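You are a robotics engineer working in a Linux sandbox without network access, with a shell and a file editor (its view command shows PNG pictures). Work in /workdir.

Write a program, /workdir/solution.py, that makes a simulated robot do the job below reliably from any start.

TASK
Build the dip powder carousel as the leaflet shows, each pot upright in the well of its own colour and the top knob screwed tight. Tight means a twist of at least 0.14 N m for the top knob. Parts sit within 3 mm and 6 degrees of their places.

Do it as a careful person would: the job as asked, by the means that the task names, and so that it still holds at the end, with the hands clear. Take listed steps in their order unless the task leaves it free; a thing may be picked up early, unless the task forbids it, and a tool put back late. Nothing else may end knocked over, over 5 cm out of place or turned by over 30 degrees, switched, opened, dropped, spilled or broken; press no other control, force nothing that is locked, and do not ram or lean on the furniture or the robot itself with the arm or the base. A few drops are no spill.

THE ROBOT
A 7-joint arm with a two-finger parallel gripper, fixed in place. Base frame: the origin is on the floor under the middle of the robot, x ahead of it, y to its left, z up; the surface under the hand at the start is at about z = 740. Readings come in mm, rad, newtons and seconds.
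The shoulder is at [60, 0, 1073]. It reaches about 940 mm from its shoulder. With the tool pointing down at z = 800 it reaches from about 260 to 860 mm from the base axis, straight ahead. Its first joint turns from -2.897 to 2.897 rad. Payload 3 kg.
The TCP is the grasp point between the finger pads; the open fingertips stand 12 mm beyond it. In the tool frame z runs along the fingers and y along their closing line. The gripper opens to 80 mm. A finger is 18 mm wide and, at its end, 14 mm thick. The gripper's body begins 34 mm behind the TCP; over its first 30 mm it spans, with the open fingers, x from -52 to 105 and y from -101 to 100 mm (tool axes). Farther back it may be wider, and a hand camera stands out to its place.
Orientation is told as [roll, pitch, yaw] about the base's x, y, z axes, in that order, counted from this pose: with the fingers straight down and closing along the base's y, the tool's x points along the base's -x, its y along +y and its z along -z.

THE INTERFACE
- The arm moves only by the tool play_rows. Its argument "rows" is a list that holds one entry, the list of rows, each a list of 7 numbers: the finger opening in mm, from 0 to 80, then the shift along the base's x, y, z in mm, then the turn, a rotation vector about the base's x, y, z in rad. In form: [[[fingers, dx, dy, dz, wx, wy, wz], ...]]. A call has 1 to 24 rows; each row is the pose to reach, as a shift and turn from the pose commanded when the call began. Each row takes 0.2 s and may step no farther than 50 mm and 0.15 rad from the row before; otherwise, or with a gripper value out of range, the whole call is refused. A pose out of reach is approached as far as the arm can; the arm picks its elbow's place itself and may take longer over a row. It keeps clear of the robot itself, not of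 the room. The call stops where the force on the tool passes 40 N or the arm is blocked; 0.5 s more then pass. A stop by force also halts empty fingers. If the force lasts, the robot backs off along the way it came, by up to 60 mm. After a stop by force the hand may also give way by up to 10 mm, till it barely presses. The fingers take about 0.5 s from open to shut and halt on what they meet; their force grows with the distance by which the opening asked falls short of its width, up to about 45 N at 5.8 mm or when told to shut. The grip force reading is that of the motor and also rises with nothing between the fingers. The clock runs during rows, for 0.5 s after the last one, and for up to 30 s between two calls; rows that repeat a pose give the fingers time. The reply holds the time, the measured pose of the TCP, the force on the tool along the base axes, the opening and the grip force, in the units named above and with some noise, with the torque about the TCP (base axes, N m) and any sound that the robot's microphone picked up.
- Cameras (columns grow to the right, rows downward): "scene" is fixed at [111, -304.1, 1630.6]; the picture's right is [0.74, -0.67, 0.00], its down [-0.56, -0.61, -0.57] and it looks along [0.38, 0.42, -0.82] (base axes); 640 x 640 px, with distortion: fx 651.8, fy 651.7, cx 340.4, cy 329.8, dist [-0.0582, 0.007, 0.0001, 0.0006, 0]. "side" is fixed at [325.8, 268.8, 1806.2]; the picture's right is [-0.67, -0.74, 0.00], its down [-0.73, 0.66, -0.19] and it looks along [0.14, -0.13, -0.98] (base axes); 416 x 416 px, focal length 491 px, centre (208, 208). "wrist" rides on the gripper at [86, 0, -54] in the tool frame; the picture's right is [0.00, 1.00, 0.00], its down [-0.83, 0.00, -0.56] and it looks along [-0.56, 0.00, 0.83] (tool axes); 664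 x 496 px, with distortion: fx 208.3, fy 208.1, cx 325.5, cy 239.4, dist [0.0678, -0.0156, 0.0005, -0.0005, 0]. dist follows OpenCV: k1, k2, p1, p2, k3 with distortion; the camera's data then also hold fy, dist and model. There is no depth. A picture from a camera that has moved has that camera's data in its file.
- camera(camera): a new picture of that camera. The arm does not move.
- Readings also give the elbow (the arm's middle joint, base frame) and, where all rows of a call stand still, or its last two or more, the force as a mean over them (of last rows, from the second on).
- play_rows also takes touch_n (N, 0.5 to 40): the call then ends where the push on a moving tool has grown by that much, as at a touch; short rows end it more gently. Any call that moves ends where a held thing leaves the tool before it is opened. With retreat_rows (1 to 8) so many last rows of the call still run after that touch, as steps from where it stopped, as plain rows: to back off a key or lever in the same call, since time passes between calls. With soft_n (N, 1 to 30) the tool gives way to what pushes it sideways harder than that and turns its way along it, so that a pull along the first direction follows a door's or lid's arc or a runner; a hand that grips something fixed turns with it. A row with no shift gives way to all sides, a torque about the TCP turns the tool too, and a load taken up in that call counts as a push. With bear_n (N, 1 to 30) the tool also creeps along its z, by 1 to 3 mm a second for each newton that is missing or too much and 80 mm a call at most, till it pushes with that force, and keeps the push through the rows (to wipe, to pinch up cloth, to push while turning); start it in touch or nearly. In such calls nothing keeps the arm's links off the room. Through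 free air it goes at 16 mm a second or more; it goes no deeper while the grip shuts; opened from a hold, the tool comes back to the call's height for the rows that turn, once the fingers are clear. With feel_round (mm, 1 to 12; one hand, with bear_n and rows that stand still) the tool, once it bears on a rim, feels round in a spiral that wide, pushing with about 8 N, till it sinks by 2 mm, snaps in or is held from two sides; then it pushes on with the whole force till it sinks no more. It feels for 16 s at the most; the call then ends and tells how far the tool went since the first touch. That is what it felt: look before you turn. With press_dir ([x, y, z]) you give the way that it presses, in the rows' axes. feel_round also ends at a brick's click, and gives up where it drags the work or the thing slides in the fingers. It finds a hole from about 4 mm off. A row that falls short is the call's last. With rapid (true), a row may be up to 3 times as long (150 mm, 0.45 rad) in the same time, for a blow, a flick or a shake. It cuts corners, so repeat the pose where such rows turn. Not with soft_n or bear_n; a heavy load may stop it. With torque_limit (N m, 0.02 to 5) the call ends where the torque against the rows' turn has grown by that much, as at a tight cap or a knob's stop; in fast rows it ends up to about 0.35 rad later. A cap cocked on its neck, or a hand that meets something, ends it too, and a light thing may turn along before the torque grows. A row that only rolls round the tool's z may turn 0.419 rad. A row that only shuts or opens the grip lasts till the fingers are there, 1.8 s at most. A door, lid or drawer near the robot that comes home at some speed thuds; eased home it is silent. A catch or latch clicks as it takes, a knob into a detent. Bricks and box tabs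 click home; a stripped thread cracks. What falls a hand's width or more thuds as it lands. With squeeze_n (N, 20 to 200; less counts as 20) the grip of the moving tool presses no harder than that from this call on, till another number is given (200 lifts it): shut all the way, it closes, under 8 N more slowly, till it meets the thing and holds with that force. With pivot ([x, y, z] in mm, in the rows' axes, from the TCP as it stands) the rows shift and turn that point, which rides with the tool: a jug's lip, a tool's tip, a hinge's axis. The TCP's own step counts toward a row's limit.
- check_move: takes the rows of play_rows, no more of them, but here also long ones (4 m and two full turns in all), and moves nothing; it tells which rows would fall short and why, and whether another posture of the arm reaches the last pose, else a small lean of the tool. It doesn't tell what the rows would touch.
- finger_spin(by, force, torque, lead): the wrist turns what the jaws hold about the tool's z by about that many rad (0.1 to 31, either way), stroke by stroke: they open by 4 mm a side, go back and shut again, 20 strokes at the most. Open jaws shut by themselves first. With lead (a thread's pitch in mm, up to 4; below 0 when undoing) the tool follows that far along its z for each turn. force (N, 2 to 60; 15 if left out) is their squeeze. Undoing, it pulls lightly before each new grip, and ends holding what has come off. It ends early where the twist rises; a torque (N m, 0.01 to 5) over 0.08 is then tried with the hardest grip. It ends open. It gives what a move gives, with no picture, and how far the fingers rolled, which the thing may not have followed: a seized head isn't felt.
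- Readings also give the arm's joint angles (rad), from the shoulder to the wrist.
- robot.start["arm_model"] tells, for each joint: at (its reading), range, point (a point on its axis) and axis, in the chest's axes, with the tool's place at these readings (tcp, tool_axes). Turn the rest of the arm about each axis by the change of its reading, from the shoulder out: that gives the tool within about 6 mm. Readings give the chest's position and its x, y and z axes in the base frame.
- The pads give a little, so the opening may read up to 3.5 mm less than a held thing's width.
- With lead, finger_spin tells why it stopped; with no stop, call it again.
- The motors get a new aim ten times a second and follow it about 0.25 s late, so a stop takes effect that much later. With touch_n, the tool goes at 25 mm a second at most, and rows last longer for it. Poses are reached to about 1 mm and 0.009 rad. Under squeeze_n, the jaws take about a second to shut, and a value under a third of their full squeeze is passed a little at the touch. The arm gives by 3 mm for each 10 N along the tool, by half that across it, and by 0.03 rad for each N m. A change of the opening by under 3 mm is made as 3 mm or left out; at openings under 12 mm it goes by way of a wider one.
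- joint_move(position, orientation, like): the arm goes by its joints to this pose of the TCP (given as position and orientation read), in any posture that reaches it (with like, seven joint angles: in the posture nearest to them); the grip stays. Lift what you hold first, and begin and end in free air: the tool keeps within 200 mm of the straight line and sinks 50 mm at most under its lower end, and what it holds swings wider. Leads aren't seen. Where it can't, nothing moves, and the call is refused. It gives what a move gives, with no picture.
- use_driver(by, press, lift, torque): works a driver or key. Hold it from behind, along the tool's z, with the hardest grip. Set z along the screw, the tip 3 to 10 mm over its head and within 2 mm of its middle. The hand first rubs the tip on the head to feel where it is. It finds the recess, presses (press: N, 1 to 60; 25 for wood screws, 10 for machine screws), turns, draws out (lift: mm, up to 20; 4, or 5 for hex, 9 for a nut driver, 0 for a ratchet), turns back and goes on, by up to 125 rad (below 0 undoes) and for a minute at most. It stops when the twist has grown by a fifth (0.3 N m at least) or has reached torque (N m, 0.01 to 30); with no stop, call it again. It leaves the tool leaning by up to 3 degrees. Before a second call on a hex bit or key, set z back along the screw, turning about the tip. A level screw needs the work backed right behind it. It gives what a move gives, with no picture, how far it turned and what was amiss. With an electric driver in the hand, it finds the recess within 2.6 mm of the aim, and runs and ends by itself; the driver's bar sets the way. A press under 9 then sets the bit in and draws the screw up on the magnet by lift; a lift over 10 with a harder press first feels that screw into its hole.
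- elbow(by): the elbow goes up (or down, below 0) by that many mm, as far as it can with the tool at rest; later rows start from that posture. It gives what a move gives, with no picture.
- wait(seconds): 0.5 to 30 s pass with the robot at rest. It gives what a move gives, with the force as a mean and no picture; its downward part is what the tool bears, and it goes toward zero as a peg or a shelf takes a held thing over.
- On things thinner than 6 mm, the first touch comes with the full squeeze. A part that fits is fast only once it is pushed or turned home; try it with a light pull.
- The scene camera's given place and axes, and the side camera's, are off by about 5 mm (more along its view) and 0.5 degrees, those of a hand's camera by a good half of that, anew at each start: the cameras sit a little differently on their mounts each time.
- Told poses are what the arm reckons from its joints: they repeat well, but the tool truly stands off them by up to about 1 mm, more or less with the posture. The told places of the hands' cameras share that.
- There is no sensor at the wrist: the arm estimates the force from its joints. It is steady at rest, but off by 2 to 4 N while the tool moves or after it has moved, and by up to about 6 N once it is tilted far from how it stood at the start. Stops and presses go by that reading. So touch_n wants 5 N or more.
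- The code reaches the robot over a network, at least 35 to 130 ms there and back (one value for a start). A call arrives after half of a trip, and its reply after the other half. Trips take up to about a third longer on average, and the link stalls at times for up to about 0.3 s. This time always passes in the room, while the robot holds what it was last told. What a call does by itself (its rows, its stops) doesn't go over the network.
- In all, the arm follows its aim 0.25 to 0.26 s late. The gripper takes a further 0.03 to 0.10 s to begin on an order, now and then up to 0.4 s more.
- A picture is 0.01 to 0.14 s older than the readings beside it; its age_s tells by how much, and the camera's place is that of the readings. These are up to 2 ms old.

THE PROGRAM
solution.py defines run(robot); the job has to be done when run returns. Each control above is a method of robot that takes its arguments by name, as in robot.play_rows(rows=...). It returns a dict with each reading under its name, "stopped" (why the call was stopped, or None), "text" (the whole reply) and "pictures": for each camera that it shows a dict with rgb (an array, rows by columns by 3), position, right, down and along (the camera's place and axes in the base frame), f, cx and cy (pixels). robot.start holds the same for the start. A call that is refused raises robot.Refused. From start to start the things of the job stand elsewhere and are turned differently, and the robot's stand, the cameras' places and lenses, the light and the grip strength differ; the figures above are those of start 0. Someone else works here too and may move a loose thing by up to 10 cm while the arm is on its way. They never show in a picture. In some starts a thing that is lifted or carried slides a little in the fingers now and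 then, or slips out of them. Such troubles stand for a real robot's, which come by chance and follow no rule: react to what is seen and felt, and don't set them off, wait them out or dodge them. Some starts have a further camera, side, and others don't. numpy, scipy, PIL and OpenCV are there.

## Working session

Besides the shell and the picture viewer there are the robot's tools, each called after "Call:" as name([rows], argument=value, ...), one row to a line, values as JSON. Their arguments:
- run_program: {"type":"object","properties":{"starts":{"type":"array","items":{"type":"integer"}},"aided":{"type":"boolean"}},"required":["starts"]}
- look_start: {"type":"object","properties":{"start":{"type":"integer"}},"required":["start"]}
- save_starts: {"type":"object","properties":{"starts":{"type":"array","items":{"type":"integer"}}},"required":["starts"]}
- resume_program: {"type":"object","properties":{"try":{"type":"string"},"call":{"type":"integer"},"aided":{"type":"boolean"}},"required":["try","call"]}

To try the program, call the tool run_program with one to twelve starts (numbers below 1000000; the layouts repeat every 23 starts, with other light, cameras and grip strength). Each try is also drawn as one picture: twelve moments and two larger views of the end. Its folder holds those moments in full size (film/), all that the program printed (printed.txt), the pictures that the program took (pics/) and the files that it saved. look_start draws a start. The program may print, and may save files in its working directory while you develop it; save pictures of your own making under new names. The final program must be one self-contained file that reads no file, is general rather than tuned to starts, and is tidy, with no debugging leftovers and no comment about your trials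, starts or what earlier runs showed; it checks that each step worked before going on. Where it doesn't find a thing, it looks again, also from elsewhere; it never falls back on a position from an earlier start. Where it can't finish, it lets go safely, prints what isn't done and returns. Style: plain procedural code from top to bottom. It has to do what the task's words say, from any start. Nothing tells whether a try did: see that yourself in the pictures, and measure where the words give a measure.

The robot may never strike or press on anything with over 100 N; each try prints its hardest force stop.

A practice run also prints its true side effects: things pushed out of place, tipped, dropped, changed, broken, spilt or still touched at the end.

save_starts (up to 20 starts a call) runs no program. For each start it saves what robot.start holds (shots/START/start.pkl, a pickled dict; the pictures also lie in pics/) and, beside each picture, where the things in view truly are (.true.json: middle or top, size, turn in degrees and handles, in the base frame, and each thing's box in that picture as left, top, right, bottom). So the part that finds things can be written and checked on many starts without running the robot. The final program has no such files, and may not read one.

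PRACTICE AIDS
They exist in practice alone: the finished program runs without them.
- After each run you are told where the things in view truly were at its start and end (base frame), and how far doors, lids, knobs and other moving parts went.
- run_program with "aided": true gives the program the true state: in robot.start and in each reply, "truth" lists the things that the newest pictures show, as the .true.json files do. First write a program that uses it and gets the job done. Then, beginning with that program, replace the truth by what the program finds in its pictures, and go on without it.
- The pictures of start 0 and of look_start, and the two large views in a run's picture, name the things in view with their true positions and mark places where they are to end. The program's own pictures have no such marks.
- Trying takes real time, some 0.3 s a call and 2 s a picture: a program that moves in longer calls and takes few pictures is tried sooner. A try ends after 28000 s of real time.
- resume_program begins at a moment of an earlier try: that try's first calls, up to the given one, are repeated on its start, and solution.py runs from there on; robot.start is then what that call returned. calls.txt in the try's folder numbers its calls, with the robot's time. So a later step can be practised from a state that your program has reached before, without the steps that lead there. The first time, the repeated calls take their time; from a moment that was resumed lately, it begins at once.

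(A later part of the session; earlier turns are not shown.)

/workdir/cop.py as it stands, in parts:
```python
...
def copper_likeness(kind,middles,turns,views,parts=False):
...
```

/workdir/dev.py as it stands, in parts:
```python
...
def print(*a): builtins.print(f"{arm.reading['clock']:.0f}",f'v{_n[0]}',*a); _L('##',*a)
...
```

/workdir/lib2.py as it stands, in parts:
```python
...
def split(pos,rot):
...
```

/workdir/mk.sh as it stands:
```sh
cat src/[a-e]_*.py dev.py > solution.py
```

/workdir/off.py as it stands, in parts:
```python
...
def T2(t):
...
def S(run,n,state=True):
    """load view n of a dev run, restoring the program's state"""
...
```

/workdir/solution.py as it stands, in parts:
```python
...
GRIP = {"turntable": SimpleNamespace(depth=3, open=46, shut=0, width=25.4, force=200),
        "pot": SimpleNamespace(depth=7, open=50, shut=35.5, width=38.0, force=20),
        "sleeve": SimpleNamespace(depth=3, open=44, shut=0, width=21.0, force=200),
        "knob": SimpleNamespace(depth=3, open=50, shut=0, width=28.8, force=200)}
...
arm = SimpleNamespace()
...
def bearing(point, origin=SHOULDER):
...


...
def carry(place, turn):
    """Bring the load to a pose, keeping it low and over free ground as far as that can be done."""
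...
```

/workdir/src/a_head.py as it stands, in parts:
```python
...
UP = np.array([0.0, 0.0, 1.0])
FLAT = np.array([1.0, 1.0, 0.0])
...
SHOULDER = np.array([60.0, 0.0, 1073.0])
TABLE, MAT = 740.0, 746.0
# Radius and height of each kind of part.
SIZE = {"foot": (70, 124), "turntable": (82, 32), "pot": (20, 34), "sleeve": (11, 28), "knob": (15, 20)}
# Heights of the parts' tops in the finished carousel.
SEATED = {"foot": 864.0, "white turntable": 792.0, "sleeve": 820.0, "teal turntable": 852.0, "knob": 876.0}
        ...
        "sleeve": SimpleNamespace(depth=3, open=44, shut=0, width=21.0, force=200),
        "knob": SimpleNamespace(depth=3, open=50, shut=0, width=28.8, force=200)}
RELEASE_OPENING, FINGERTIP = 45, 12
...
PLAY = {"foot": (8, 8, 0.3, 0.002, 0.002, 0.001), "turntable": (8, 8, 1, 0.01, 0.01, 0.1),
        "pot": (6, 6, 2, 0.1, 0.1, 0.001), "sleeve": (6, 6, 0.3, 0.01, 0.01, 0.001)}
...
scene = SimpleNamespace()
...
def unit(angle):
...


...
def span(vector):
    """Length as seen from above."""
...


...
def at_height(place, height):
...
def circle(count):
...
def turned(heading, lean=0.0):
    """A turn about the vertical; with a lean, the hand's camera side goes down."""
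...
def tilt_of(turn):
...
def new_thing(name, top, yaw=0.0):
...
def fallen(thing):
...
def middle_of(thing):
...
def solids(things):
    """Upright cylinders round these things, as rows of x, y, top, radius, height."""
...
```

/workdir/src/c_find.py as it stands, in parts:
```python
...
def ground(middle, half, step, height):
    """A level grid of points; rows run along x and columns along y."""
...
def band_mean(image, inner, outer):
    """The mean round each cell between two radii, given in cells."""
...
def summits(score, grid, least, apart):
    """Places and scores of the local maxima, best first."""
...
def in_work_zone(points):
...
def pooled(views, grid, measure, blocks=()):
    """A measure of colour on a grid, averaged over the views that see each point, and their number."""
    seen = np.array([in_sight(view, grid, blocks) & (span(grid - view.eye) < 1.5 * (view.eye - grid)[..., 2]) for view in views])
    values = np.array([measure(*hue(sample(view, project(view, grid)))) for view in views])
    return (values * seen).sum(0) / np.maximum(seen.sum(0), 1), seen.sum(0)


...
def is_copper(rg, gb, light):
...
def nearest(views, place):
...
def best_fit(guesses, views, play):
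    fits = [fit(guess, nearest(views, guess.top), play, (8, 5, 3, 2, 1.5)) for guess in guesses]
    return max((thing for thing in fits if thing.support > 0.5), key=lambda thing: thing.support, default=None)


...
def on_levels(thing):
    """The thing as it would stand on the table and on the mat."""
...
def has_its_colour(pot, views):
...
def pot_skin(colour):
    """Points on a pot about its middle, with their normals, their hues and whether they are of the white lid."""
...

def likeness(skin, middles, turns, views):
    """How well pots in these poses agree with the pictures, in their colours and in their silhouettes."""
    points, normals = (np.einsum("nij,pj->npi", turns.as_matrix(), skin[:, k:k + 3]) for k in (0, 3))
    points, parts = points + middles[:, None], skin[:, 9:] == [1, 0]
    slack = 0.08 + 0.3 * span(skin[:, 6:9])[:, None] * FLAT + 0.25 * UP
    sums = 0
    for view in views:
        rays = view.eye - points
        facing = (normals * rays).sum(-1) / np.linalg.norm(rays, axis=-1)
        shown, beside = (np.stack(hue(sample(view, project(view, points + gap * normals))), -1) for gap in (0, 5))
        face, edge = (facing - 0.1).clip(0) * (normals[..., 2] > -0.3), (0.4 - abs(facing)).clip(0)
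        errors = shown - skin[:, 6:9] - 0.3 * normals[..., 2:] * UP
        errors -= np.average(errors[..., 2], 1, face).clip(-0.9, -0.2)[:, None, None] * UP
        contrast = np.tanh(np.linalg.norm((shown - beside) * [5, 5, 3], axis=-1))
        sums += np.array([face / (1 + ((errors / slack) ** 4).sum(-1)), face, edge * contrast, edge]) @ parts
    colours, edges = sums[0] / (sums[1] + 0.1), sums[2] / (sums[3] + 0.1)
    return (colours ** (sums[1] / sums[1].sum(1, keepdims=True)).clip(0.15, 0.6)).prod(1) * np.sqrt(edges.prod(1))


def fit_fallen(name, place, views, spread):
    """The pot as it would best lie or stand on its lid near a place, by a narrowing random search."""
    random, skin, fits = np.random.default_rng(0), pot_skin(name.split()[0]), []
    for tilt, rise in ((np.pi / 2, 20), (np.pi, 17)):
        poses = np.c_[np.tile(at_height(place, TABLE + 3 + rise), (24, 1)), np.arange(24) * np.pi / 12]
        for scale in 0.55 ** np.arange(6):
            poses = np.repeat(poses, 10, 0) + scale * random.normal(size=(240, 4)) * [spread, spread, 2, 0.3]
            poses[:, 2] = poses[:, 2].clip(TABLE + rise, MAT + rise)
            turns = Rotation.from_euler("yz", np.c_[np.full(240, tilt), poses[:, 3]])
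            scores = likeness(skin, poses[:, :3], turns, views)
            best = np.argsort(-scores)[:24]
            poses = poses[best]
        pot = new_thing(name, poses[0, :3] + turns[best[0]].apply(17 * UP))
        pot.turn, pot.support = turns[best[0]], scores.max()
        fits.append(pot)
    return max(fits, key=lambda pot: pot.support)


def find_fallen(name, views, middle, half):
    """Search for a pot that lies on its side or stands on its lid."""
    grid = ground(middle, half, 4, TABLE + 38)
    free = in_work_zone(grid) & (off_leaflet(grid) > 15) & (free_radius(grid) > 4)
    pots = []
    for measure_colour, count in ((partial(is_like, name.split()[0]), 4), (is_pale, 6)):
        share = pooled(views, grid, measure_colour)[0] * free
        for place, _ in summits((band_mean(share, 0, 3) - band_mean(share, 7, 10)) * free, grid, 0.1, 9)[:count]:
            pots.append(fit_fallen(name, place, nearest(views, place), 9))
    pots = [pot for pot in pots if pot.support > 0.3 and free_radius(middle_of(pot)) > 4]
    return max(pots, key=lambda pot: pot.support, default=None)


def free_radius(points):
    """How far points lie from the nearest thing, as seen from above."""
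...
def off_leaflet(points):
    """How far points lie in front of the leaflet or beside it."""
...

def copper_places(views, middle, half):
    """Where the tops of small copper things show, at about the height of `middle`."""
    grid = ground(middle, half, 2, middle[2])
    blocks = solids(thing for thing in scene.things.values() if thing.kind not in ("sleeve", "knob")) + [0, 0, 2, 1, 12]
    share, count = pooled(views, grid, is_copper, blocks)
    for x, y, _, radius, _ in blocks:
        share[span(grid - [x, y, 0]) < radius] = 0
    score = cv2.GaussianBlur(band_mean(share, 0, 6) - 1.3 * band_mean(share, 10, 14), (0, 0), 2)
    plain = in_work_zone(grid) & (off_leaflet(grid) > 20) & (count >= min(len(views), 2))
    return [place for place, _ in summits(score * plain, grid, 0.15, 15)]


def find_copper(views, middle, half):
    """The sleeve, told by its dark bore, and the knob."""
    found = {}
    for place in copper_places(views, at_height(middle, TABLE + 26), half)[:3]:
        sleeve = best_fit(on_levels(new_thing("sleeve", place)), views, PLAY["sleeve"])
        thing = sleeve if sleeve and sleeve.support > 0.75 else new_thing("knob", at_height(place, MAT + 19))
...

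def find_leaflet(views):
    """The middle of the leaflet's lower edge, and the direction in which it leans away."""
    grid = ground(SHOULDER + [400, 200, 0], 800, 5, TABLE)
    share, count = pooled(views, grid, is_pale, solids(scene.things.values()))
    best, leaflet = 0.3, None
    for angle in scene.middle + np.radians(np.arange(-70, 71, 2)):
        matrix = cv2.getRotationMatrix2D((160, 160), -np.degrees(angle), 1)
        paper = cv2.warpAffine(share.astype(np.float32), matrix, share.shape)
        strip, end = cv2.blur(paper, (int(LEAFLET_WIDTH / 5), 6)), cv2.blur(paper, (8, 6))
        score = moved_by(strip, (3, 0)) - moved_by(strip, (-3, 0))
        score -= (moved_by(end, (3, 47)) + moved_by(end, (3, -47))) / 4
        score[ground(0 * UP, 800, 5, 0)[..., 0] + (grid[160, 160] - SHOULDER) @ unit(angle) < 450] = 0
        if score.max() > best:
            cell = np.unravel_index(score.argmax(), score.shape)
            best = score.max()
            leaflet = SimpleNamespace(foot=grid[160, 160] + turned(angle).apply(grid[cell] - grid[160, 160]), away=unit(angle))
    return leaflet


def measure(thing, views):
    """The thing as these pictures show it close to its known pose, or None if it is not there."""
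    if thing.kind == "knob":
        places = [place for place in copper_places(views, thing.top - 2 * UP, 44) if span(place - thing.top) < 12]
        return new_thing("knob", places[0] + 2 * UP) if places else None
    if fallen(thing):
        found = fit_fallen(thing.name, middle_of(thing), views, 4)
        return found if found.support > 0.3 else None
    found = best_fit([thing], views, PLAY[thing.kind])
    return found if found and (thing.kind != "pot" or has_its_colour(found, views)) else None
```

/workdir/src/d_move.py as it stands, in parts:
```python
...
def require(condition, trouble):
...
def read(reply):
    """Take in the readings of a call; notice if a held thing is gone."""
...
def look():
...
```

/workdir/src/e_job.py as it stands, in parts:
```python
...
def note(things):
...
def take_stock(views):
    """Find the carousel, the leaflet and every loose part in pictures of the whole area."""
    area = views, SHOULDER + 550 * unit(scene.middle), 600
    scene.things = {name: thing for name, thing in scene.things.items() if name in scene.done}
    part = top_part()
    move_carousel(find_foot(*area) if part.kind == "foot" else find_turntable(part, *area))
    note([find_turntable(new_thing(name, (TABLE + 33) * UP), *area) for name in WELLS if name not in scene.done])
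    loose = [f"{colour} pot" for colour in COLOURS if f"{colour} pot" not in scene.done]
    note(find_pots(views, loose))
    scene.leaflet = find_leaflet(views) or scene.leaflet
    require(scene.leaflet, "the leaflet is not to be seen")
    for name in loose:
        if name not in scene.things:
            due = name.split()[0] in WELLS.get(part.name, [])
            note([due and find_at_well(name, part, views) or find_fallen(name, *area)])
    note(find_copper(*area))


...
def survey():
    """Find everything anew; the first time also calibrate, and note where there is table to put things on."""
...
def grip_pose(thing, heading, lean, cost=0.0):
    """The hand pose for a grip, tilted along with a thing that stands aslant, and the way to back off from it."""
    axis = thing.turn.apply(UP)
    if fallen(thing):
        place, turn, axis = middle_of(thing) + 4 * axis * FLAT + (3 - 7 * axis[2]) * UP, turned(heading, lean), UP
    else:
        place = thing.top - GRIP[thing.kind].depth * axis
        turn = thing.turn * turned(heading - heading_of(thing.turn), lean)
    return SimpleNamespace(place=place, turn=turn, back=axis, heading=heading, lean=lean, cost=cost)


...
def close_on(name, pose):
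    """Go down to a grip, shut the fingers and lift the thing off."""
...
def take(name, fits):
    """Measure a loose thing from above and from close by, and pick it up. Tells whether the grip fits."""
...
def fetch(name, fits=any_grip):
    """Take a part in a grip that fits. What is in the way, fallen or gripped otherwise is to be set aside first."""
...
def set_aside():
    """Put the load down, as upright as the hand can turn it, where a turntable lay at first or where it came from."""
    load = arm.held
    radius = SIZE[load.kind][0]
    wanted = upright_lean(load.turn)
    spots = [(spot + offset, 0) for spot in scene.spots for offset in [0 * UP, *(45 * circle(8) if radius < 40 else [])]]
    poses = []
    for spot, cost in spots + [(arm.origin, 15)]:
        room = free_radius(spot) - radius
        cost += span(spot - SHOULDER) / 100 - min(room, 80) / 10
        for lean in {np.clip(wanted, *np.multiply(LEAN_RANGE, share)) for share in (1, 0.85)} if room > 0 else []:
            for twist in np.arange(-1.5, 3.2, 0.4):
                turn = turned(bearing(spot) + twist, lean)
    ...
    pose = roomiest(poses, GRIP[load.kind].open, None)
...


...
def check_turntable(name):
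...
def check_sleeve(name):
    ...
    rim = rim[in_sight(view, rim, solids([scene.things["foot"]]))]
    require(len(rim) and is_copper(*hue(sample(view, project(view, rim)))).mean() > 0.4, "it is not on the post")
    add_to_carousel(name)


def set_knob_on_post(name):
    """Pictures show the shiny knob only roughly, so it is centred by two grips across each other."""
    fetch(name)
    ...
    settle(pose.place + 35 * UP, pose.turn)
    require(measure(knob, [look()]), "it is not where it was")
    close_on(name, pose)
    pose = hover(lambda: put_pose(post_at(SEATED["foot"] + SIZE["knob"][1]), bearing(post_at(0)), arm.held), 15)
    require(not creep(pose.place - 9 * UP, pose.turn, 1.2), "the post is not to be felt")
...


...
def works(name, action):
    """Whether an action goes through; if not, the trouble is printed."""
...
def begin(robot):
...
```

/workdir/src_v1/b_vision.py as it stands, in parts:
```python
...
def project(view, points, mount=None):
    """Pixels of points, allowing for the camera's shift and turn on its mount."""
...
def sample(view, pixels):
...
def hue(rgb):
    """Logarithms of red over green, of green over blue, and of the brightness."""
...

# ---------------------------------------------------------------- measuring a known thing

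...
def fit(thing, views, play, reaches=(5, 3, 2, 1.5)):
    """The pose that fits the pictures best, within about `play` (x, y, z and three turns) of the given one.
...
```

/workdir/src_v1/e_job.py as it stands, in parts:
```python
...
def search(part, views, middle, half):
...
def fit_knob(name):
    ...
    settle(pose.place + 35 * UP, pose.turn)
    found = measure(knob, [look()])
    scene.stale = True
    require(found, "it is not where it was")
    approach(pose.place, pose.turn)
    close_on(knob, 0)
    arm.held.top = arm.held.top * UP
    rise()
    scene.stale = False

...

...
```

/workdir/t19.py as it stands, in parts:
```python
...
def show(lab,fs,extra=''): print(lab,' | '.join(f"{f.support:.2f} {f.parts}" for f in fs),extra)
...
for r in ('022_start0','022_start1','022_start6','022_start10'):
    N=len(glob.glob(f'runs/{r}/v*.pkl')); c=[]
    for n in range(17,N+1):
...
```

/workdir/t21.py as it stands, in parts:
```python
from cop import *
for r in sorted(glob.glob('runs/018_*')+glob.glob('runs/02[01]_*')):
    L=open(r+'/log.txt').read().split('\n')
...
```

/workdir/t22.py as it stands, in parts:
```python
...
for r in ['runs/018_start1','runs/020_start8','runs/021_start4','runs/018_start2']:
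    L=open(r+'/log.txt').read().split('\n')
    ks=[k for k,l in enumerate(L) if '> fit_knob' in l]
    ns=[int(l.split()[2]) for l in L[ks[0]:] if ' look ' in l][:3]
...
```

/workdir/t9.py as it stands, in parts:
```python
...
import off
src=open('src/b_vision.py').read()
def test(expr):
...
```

View /workdir/tmp/a.png

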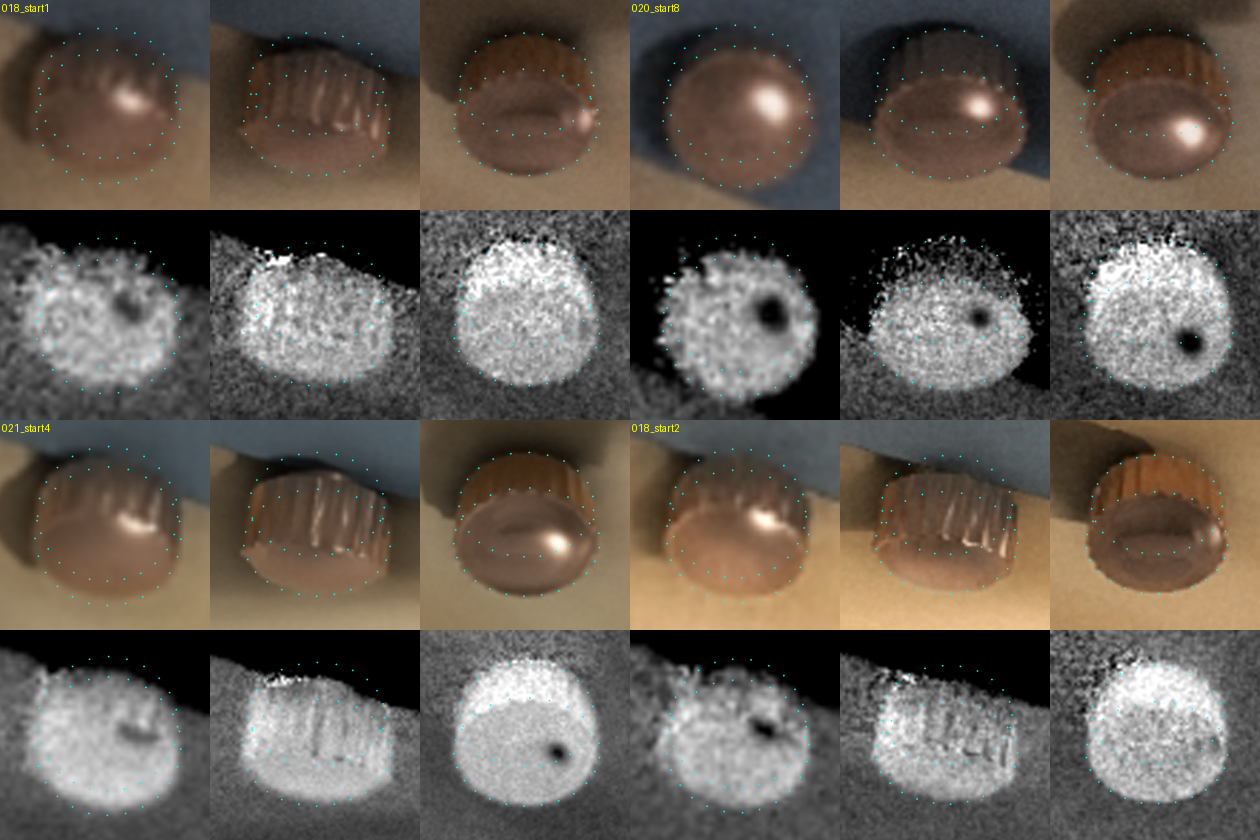

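```bash
cd /workdir && cp -r src src_v2 && python - <<'E'
p='src/a_head.py'; s=open(p).read()
s=s.replace('"knob": (15, 20)}','"knob": (15, 23)}')
s=s.replace('"knob": SimpleNamespace(depth=3,','"knob": SimpleNamespace(depth=6,')
s=s.replace('''# Heights of the parts' tops''','''# The copper parts' convex outlines, as radius and height from the middle.
PROFILE = {"sleeve": [(11, -14), (11, 14)], "knob": [(8.5, -11.5), (15.3, -6.5), (15.3, 6), (9.5, 10), (3, 11.5)]}
# The tilts at which a thing may rest if it is not seen to stand upright.
TILTS = {"pot": (np.pi / 2, np.pi), "sleeve": (np.pi / 2,), "knob": (0, 0.45, np.pi / 2, np.pi)}
# Heights of the parts' tops''')
open(p,'w').write(s)

p='src/c_find.py'; s=open(p).read()
s=s.replace('''def likeness(skin, middles, turns, views):
    """How well pots in these poses agree with the pictures, in their colours and in their silhouettes."""
''','''def pot_likeness(skin, middles, turns, views):
    """How well pots in these poses agree with the pictures, in their colours and in their silhouettes."""
''')
a=s.index('def fit_fallen'); b=s.index('def find_fallen')
s=s[:a]+'''def copper_likeness(kind, middles, turns, views):
    """How well sleeves or knobs in these poses agree with the pictures, in their silhouettes and their dark bores."""
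    axes, spokes = turns.apply(UP)[:, None], np.einsum("nij,pj->npi", turns.as_matrix(), circle(8))
    middles, (radii, heights) = middles[:, None], np.transpose(PROFILE[kind])
    score = 0
    for view in views:
        ray = view.eye - middles.mean((0, 1))
        distance = np.linalg.norm(ray)
        outs = Rotation.align_vectors([ray], [UP])[0].apply(circle(24))
        along = (outs * axes).sum(-1, keepdims=True)
        across = np.sqrt(1.001 - along ** 2)
        outermost = np.argmax(radii * across + heights * along, -1)[..., None]
        corners = middles + heights[outermost] * axes + radii[outermost] * (outs - along * axes) / across
        chords, gap = np.roll(corners, 1, 1) - corners, max(1.2, distance / 130) * outs
        edge = np.array([corners + share * chords for share in (0.2, 0.5, 0.8)])
        rg, gb, _ = np.subtract(hues_at(view, edge - gap), hues_at(view, edge + gap))
        score += np.average(np.tanh((rg - 0.3 * gb) / 0.08).mean(0), 1, np.linalg.norm(np.cross(chords, ray), axis=-1))
        for end in (-1, 1):
            inner, outer = (hues_at(view, middles + end * heights[-1] * axes + radius * spokes)[2] for radius in (1.5, 7))
            hole = (2 * (np.median(outer, 1).clip(max=-0.5) - inner.mean(1))).clip(0, 1)
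            facing = (end * axes[:, 0] @ ray / distance - 0.25).clip(0)
            score += facing / 2 * (-hole if kind == "knob" and end > 0 else hole - 0.5)
    return score / len(views) - 0.15


def search_pose(name, tilt, place, views, spread):
    """The pose with this tilt near a place that fits the pictures best, by a narrowing random search."""
    thing, random = new_thing(name, place), np.random.default_rng(0)
    radius, height = SIZE[thing.kind]
    rise = radius if np.sin(tilt) > 0.9 else height / 2
    likeness = partial(pot_likeness, pot_skin(name.split()[0])) if thing.kind == "pot" else partial(copper_likeness, name)
    poses = np.c_[np.tile(at_height(place, TABLE + 3 + rise), (24, 1)), np.arange(24) * np.pi / 12]
    for scale in 0.55 ** np.arange(6):
        poses = np.repeat(poses, 10, 0) + scale * random.normal(size=(240, 4)) * [spread, spread, 2, 0.3]
        poses[:, 2] = poses[:, 2].clip(TABLE + rise, MAT + rise)
        turns = Rotation.from_euler("yz", np.c_[np.full(240, tilt), poses[:, 3]])
        scores = likeness(poses[:, :3], turns, views)
        best = np.argsort(-scores)[:24]
        poses = poses[best]
    if tilt > 1:
        thing.turn = turns[best[0]]
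    thing.top, thing.support = poses[0, :3] + thing.turn.apply(height / 2 * UP), scores.max()
    return thing


def search_rest(name, place, views, spread, likely_tilt=0.0):
    """How a thing near a place most likely rests: on its side, on its top or, if it is the knob, upright."""
    things = [search_pose(name, tilt, place, views, spread) for tilt in TILTS[name.split()[-1]]]
    return max(things, key=lambda thing: thing.support + 0.08 * (abs(tilt_of(thing.turn) - likely_tilt) < 1))


def best_of(things, least):
    return max((thing for thing in things if thing and thing.support > least), key=lambda thing: thing.support, default=None)


'''+s[b:]
s=s.replace('pots.append(fit_fallen(name, place, nearest(views, place), 9))','pots.append(search_rest(name, place, nearest(views, place), 9))')
s=s.replace('''    pots = [pot for pot in pots if pot.support > 0.3 and free_radius(middle_of(pot)) > 4]
    return max(pots, key=lambda pot: pot.support, default=None)''','''    return best_of([pot for pot in pots if free_radius(middle_of(pot)) > 4], 0.3)''')
s=s.replace('''    fits = [fit(guess, nearest(views, guess.top), play, (8, 5, 3, 2, 1.5)) for guess in guesses]
    return max((thing for thing in fits if thing.support > 0.5), key=lambda thing: thing.support, default=None)''','''    return best_of([fit(guess, nearest(views, guess.top), play, (8, 5, 3, 2, 1.5)) for guess in guesses], 0.5)''')
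a=s.index('def copper_places'); b=s.index('def find_leaflet')
s=s[:a]+'''def copper_places(views, middle, half):
    """Where the tops of small copper things show."""
    grid = ground(middle, half, 2, TABLE + 26)
    blocks = solids(scene.things.values()) + [0, 0, 2, 1, 12]
    share = pooled(views, grid, is_copper, blocks)[0] * (free_radius(grid) > 1)
    score = cv2.GaussianBlur(band_mean(share, 0, 6) - 1.3 * band_mean(share, 10, 14), (0, 0), 2)
    return [place for place, _ in summits(score * in_work_zone(grid) * (off_leaflet(grid) > 20), grid, 0.1, 15)[:4]]


def find_copper(name, views, places):
    """The sleeve, which stands out by its bore if it is upright, or the knob."""
    places = [place for place in places if free_radius(place) > 8]
    standing = [best_fit(on_levels(new_thing(name, place)), views, PLAY[name]) for place in places if name == "sleeve"]
    return best_of(standing, 0.75) or best_of([search_rest(name, place, nearest(views, place), 4) for place in places], 0.3)


'''+s[b:]
a=s.index('def measure(')
s=s[:a]+'''def measure(thing, views):
    """The thing as these pictures show it close to its known pose, or None if it is not there."""
    if thing.kind == "knob" or fallen(thing):
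        return best_of([search_rest(thing.name, middle_of(thing), views, 4, tilt_of(thing.turn))], 0.3)
    found = best_fit([thing], views, PLAY[thing.kind])
    return found if found and (thing.kind != "pot" or has_its_colour(found, views)) else None
'''
s=s.replace("measure(*hue(sample(view, project(view, grid))))","measure(*hues_at(view, grid))")
s=s.replace("np.stack(hue(sample(view, project(view, points + gap * normals))), -1)","np.stack(hues_at(view, points + gap * normals), -1)")
open(p,'w').write(s)

p='src/b_vision.py'; s=open(p).read()
s=s.replace('''# ---------------------------------------------------------------- measuring a known''','''def hues_at(view, points):
    return hue(sample(view, project(view, points)))


# ---------------------------------------------------------------- measuring a known''')
open(p,'w').write(s)

p='src/e_job.py'; s=open(p).read()
s=s.replace('''    note(find_copper(*area))
''','''    places = copper_places(*area)
    for name in ("sleeve", "knob"):
        note([name not in scene.done and find_copper(name, views, places)])
''')
s=s.replace("is_copper(*hue(sample(view, project(view, rim))))","is_copper(*hues_at(view, rim))")
s=s.replace('''        place, turn, axis = middle_of(thing) + 4 * axis * FLAT + (3 - 7 * axis[2]) * UP, turned(heading, lean), UP
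''','''        place = middle_of(thing) + 4 * axis * FLAT + (3 - 7 * axis[2] + 3 * (thing.kind == "sleeve")) * UP
        turn, axis = turned(heading, lean), UP
''')
s=s.replace("for share in (1, 0.85)}","for share in (1, 0.92, 0.85, 0.78)}")
s=s.replace('''    require(measure(knob, [look()]), "it is not where it was")
    close_on(name, pose)
''','''    found = measure(knob, [look()])
    require(found, "it is not where it was")
    if fallen(found):
        scene.things[name] = found
        fetch(name)
    else:
        close_on(name, pose)
''')
s=s.replace('"""Pictures show the shiny knob only roughly, so it is centred by two grips across each other."""','"""The knob may lean on the mat\'s edge, so it is stood on the bare table and centred by a second grip across the first."""')
open(p,'w').write(s)
E
cat > t23.py <<'E'
from off import *
t0=time.time()
# full stock from first surveys and from the last survey of the drop runs
for r in sorted(glob.glob('runs/018_*')+glob.glob('runs/02[012]_*')):
    r=r[5:]; N=len(glob.glob(f'runs/{r}/v*.pkl')); drop=r.startswith('022')
    S(r,N if drop else 16); st=dict(vars(scene)); old=scene.things.get('knob')
    vs=[S(r,n,False) for n in (range(N-8,N+1) if drop else range(1,10))]
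    T={}
    for v in vs: T.update(v.truth)
    scene.things={n:T2(t) for n,t in T.items() if n not in ('sleeve','leaflet') and n.split()[-1] in SIZE}
    P=copper_places(vs,SHOULDER+550*unit(scene.middle),600)
    s=find_copper('sleeve',vs,P); note([s]); k=find_copper('knob',vs,P)
    print(r,len(P),'sleeve',s and (middle_of(s)-T['sleeve']['centre'] if 'sleeve' in T else 'FALSE',round(tilt_of(s.turn),1),round(float(s.support),2)),T.get('sleeve',{}).get('tilt'),'knob',k and (k.top,round(tilt_of(k.turn),1),round(float(k.support),2)),old and span(old.top-k.top).round())
print(time.time()-t0)
for r in sorted(glob.glob('runs/018_*')+glob.glob('runs/02[01]_*')):
    L=open(r+'/log.txt').read().split('\n')
    ks=[k for k,l in enumerate(L) if '> fit_knob' in l]
    if not ks: continue
    ns=[int(l.split()[2]) for l in L[ks[0]:] if ' look ' in l][:3]
    if len(ns)<3 or 'start9' in r: continue
    v0=S(r[5:],ns[0]); v1=S(r[5:],ns[1]); k=scene.things['knob']
    f=lambda vs,k:np.array([search_pose('knob',t,middle_of(k),vs,4).support for t in TILTS['knob']])
    print(r[5:],f([v0],k),f([v1],k),f([v0,v1],k),end=' ')
    v=S(r[5:],ns[2]); k=scene.things.get('knob'); print(k and f([v],k))
E
python t23.py | sed 's/np.float64//g; s/array//g'
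```

```text
018_start1 4 sleeve (([-0.76, -0.01, -0.07]), (0.0), 1.0) 0 knob (([397.02, 689.3 , 765.65]), (0.0), 0.71) 7.0
018_start2 4 sleeve (([-1.05,  2.23, -0.3 ]), (0.0), 1.0) 0 knob (([405.38, 682.89, 765.88]), (0.0), 0.74) 7.0
018_start3 4 sleeve (([ 1.67, -0.06,  0.26]), (0.0), 1.0) 0 knob (([459.44, 608.25, 763.03]), (0.0), 0.71) 5.0
018_start4 4 sleeve (([-0.78, -0.74,  0.16]), (0.0), 0.88) 0 knob (([618.43, 182.27, 765.77]), (0.0), 0.77) 5.0
018_start5 4 sleeve (([-2.17,  0.9 ,  0.14]), (0.0), 1.0) 0 knob (([359.52, 720.91, 763.24]), (0.0), 0.69) 5.0
018_start6 4 sleeve (([-0.8 ,  0.01, -0.03]), (0.0), 0.96) 0 knob (([315.31, 725.74, 769.  ]), (0.0), 0.81) 5.0
020_start2 4 sleeve (([-0.56,  2.07, -0.06]), (0.0), 0.98) 0 knob (([405.88, 682.78, 766.13]), (0.0), 0.73) 5.0
020_start8 4 sleeve (([-0.55,  1.42,  0.27]), (0.0), 1.0) 0 knob (([362.21, 673.28, 768.55]), (0.0), 0.8) 3.0
021_start10 4 sleeve (([-1.62,  1.75,  0.4 ]), (0.0), 0.94) 0 knob (([714.3 , 365.25, 763.71]), (0.0), 0.76) 6.0
021_start11 4 sleeve (([-1.53,  1.59,  0.1 ]), (0.0), 0.92) 0 knob (([197.73, 707.08, 769.  ]), (0.0), 0.72) 3.0
021_start3 4 sleeve (([2.21, 0.29, 0.15]), (0.0), 1.0) 0 knob (([460.19, 608.72, 763.17]), (0.0), 0.71) 6.0
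021_start4 4 sleeve (([-1.01, -0.43, -0.07]), (0.0), 0.85) 0 knob (([618.74, 182.72, 765.71]), (0.0), 0.76) 4.0
021_start5 4 sleeve (([-2.5 ,  0.88,  0.22]), (0.0), 0.98) 0 knob (([359.09, 721.46, 763.01]), (0.0), 0.69) 7.0
021_start9 4 sleeve (([-0.79,  0.05,  0.16]), (0.0), 0.89) 0 knob (([377.73, 796.99, 763.  ]), (0.0), 0.75) 8.0
022_start0 4 sleeve (([-0.45, -1.1 ,  2.19]), (1.6), 0.79) 90 knob (([638.8 , 387.28, 765.44]), (0.0), 0.63) 3.0
022_start1 4 sleeve (([-0.14, -1.63,  1.48]), (1.6), 0.72) 90 knob (([203.18, 646.69, 764.84]), (0.0), 0.61) 1.0
022_start10 4 sleeve (([ 0.47,  0.29, -1.16]), (1.6), 0.74) 90 knob (([591.21, 532.45, 769.  ]), (0.0), 0.69) 1.0Traceback (most recent call last):
  File "/workdir/t23.py", line 11, in <module>
    P=copper_places(vs,SHOULDER+550*unit(scene.middle),600)
  File "<string>", line 599, in copper_places
  File "<string>", line 585, in free_radius
    return umr_minimum(a, axis, None, out, keepdims, initial, where)
ValueError: zero-size array to reduction operation minimum which has no identity
```

```bash
cd /workdir && python - <<'E'
s=open('t23.py').read()
s=s.replace("    scene.things={n:T2","    if not T: continue\n    scene.things={n:T2")
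s=s.replace("    s=find_copper('sleeve'","    print('    ',[(p[:2].astype(int).tolist(),[round(float(search_rest(n,p,nearest(vs,p),4).support),2) for n in ('sleeve','knob')]) for p in P])\n    s=find_copper('sleeve'")
s=s.replace("runs/018_*')+glob.glob('runs/02[012]_*')","runs/018_start[16]')+glob.glob('runs/02[012]_*')")
open('t23.py','w').write(s)
E
python t23.py | sed 's/np.float64//g; s/array//g' | cut -c1-170
```

```text
     [([396, 682], [0.63, 0.71]), ([332, 706], [0.63, 0.65]), ([-71, 520], [-0.04, -0.05]), ([-21, 888], [0.05, 0.03])]
018_start1 4 sleeve (([-0.76, -0.01, -0.07]), (0.0), 1.0) 0 knob (([397.02, 689.3 , 765.65]), (0.0), 0.71) 7.0
     [([315, 721], [0.72, 0.81]), ([225, 757], [0.61, 0.69]), ([-296, 891], [0.0, -0.01]), ([-182, 291], [0.13, 0.11])]
018_start6 4 sleeve (([-0.8 ,  0.01, -0.03]), (0.0), 0.96) 0 knob (([315.31, 725.74, 769.  ]), (0.0), 0.81) 5.0
     [([402, 678], [0.63, 0.73]), ([460, 696], [0.56, 0.68]), ([-17, 396], [0.12, 0.06]), ([274, 298], [0.11, 0.07])]
020_start2 4 sleeve (([-0.56,  2.07, -0.06]), (0.0), 0.98) 0 knob (([405.88, 682.78, 766.13]), (0.0), 0.73) 5.0
     [([361, 670], [0.65, 0.8]), ([303, 764], [0.57, 0.66]), ([485, -5], [0.08, 0.05]), ([-46, 422], [0.12, 0.07])]
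020_start8 4 sleeve (([-0.55,  1.42,  0.27]), (0.0), 1.0) 0 knob (([362.21, 673.28, 768.55]), (0.0), 0.8) 3.0
     [([709, 360], [0.57, 0.76]), ([697, 262], [0.61, 0.69]), ([77, -371], [-0.06, -0.06]), ([203, 166], [0.08, 0.03])]
021_start10 4 sleeve (([-1.62,  1.75,  0.4 ]), (0.0), 0.94) 0 knob (([714.3 , 365.25, 763.71]), (0.0), 0.76) 6.0
     [([199, 704], [0.63, 0.72]), ([339, 654], [0.52, 0.6]), ([-72, 378], [0.1, 0.05]), ([435, 8], [-0.03, -0.05])]
021_start11 4 sleeve (([-1.53,  1.59,  0.1 ]), (0.0), 0.92) 0 knob (([197.73, 707.08, 769.  ]), (0.0), 0.72) 3.0
     [([455, 604], [0.55, 0.71]), ([421, 696], [0.61, 0.71]), ([93, 916], [0.08, 0.07]), ([-108, 898], [0.02, -0.01])]
021_start3 4 sleeve (([2.21, 0.29, 0.15]), (0.0), 1.0) 0 knob (([460.19, 608.72, 763.17]), (0.0), 0.71) 6.0
     [([615, 179], [0.62, 0.76]), ([601, 237], [0.56, 0.67]), ([49, 537], [-0.06, -0.07]), ([165, 231], [0.03, 0.08])]
021_start4 4 sleeve (([-1.01, -0.43, -0.07]), (0.0), 0.85) 0 knob (([618.74, 182.72, 765.71]), (0.0), 0.76) 4.0
     [([356, 715], [0.52, 0.69]), ([362, 635], [0.54, 0.62]), ([-69, 329], [0.17, 0.22]), ([370, 43], [0.12, 0.06])]
021_start5 4 sleeve (([-2.5 ,  0.88,  0.22]), (0.0), 0.98) 0 knob (([359.09, 721.46, 763.01]), (0.0), 0.69) 7.0
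     [([374, 789], [0.58, 0.75]), ([246, 741], [0.65, 0.75]), ([-37, 401], [0.05, 0.04]), ([458, -28], [-0.04, -0.08])]
021_start9 4 sleeve (([-0.79,  0.05,  0.16]), (0.0), 0.89) 0 knob (([377.73, 796.99, 763.  ]), (0.0), 0.75) 8.0
     [([682, 541], [0.79, 0.69]), ([636, 383], [0.49, 0.63]), ([116, 315], [0.1, 0.05]), ([-15, 343], [0.02, 0.04])]
022_start0 4 sleeve (([-0.45, -1.1 ,  2.19]), (1.6), 0.79) 90 knob (([638.8 , 387.28, 765.44]), (0.0), 0.63) 3.0
     [([292, 712], [0.72, 0.64]), ([202, 644], [0.59, 0.61]), ([-119, 934], [0.07, 0.09]), ([468, -35], [0.08, 0.03])]
022_start1 4 sleeve (([-0.14, -1.63,  1.48]), (1.6), 0.72) 90 knob (([203.18, 646.69, 764.84]), (0.0), 0.61) 1.0
     [([555, 330], [0.74, 0.78]), ([589, 534], [0.55, 0.69]), ([153, 228], [0.07, 0.05]), ([197, 202], [0.09, 0.03])]
022_start10 4 sleeve (([ 0.47,  0.29, -1.16]), (1.6), 0.74) 90 knob (([591.21, 532.45, 769.  ]), (0.0), 0.69) 1.0
     [([393, 643], [0.64, 0.73]), ([-10, 813], [0.75, 0.54]), ([413, 145], [-0.03, -0.04]), ([-230, 291], [0.04, 0.02])]
022_start6 4 sleeve (([-0.61, -1.34,  0.58]), (1.6), 0.75) 90 knob (([383.28, 650.71, 757.41]), (1.6), 0.73) 13.0
     [([321, 610], [0.65, 0.76]), ([351, 580], [0.47, 0.49]), ([-192, 684], [0.11, 0.18]), ([-112, 460], [0.03, -0.01])]
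022_start7 4 sleeve (([-0.44, -0.08, -0.19]), (0.0), 0.8) 0 knob (([322.64, 610.56, 766.97]), (0.0), 0.76) 30.0
134.42614722251892
018_start1 [0.59 0.69 0.68 0.51] [0.47 0.7  0.51 0.42] [0.49 0.65 0.54 0.4 ] [0.69 0.6  0.63 0.57]
018_start2 [0.58 0.67 0.67 0.53] [0.49 0.63 0.49 0.49] [0.51 0.63 0.53 0.47] [0.7  0.65 0.65 0.64]
018_start3 [0.68 0.71 0.62 0.55] [0.62 0.62 0.63 0.56] [0.63 0.65 0.52 0.54] [0.69 0.63 0.63 0.6 ]
018_start4 [0.63 0.7  0.71 0.47] [0.42 0.68 0.52 0.34] [0.49 0.67 0.59 0.37] [0.71 0.66 0.62 0.61]
018_start6 [0.79 0.83 0.77 0.67] [0.74 0.67 0.73 0.66] [0.76 0.75 0.67 0.65] [0.73 0.72 0.64 0.61]
020_start2 [0.6  0.68 0.68 0.53] [0.43 0.67 0.49 0.41] [0.51 0.64 0.52 0.43] [0.69 0.7  0.66 0.6 ]
020_start8 [0.77 0.81 0.75 0.68] [0.62 0.56 0.64 0.54] [0.66 0.69 0.63 0.58] [0.7  0.67 0.66 0.58]
021_start10 [0.7  0.74 0.66 0.59] [0.59 0.6  0.61 0.53] [0.61 0.63 0.49 0.55] [0.74 0.73 0.67 0.62]
021_start11 [0.64 0.73 0.67 0.56] [0.68 0.64 0.7  0.59] [0.65 0.64 0.58 0.56] [0.71 0.67 0.59 0.59]
021_start3 [0.65 0.69 0.63 0.56] [0.64 0.65 0.59 0.58] [0.61 0.63 0.52 0.54] [0.71 0.69 0.62 0.59]
021_start4 [0.66 0.71 0.71 0.5 ] [0.41 0.68 0.55 0.35] [0.51 0.68 0.57 0.41] [0.74 0.72 0.61 0.62]
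021_start5 [0.6  0.65 0.57 0.46] [0.65 0.66 0.62 0.59] [0.6  0.61 0.51 0.49] [0.71 0.69 0.64 0.58]
```

```bash
cd /workdir && python - <<'E'
p='src/c_find.py'; s=open(p).read()
a=s.index('def find_copper'); b=s.index('def find_leaflet')
s=s[:a]+'''def find_copper(views, names, places):
    """Share out the places among the sleeve and the knob. An upright sleeve is measured by its bore."""
    def as_part(name, place):
        standing = [best_fit(on_levels(new_thing(name, place)), views, PLAY[name])] if name == "sleeve" else []
        return best_of(standing, 0.75) or search_rest(name, place, nearest(views, place), 4)

    parts = np.array([[as_part(name, place) for name in names] for place in places]).reshape(len(places), len(names))
    chosen = linear_sum_assignment(np.vectorize(lambda part: max(part.support, 0.3), [float])(parts), maximize=True)
    return [part for part in parts[chosen] if part.support > 0.3]


'''+s[b:]
open(p,'w').write(s)
p='src/e_job.py'; s=open(p).read()
s=s.replace('''    places = copper_places(*area)
    for name in ("sleeve", "knob"):
        note([name not in scene.done and find_copper(name, views, places)])
''','''    note(find_copper(views, [name for name in PROFILE if name not in scene.done], copper_places(*area)))
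''')
open(p,'w').write(s)
E
cat > inj.py <<'E'

# ---- injected drops: a quick way to the sleeve or the knob, which is then toppled on purpose
def _topple(name,lean):
    take(name,any_grip)
    spot=scene.spots[0]+30*unit(scene.surveys*2.)
    carry(at_height(spot,834),turned(bearing(spot)+_rng.uniform(-1,1)))
    w=GRIP[arm.held.kind].width+6; arm.held=None; u=unit(_rng.uniform(-1,1)+bearing(spot))
    read(arm.robot.play_rows(rows=[np.array([[0,*(u*15),0,0,0],[w,*(u*30),0,0,0]]+[[w,*(u*45),0,0,0]]*5).tolist()])); arm.opening=60
    rise(); look()
def run(robot):
    global _rng
    begin(robot); survey(); _rng=np.random.default_rng(int(abs(scene.things['foot'].top[0]*10)))
    works('t',partial(fit_turntable,'white turntable')); check_turntable('white turntable')
    for name in ('sleeve','knob','knob','sleeve','knob','knob'):
        if name not in scene.things: continue
        if not works(name,partial(_topple,name,0)): works(name,free_hand)
        for k in range(5):
            works(name,survey)
            t=scene.things.get(name); print('seen',name,t and (t.top,round(tilt_of(t.turn),2),round(t.support,2)),_T.get(name,{}).get('tilt'))
            if not t: continue
            ok=works(name,partial(fetch,name))
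            works(name,free_hand)
            if ok: print('UPRIGHT',name); look(); break
E
sh mk.sh; cat inj.py >> solution.py
```

```text
(no output)
```

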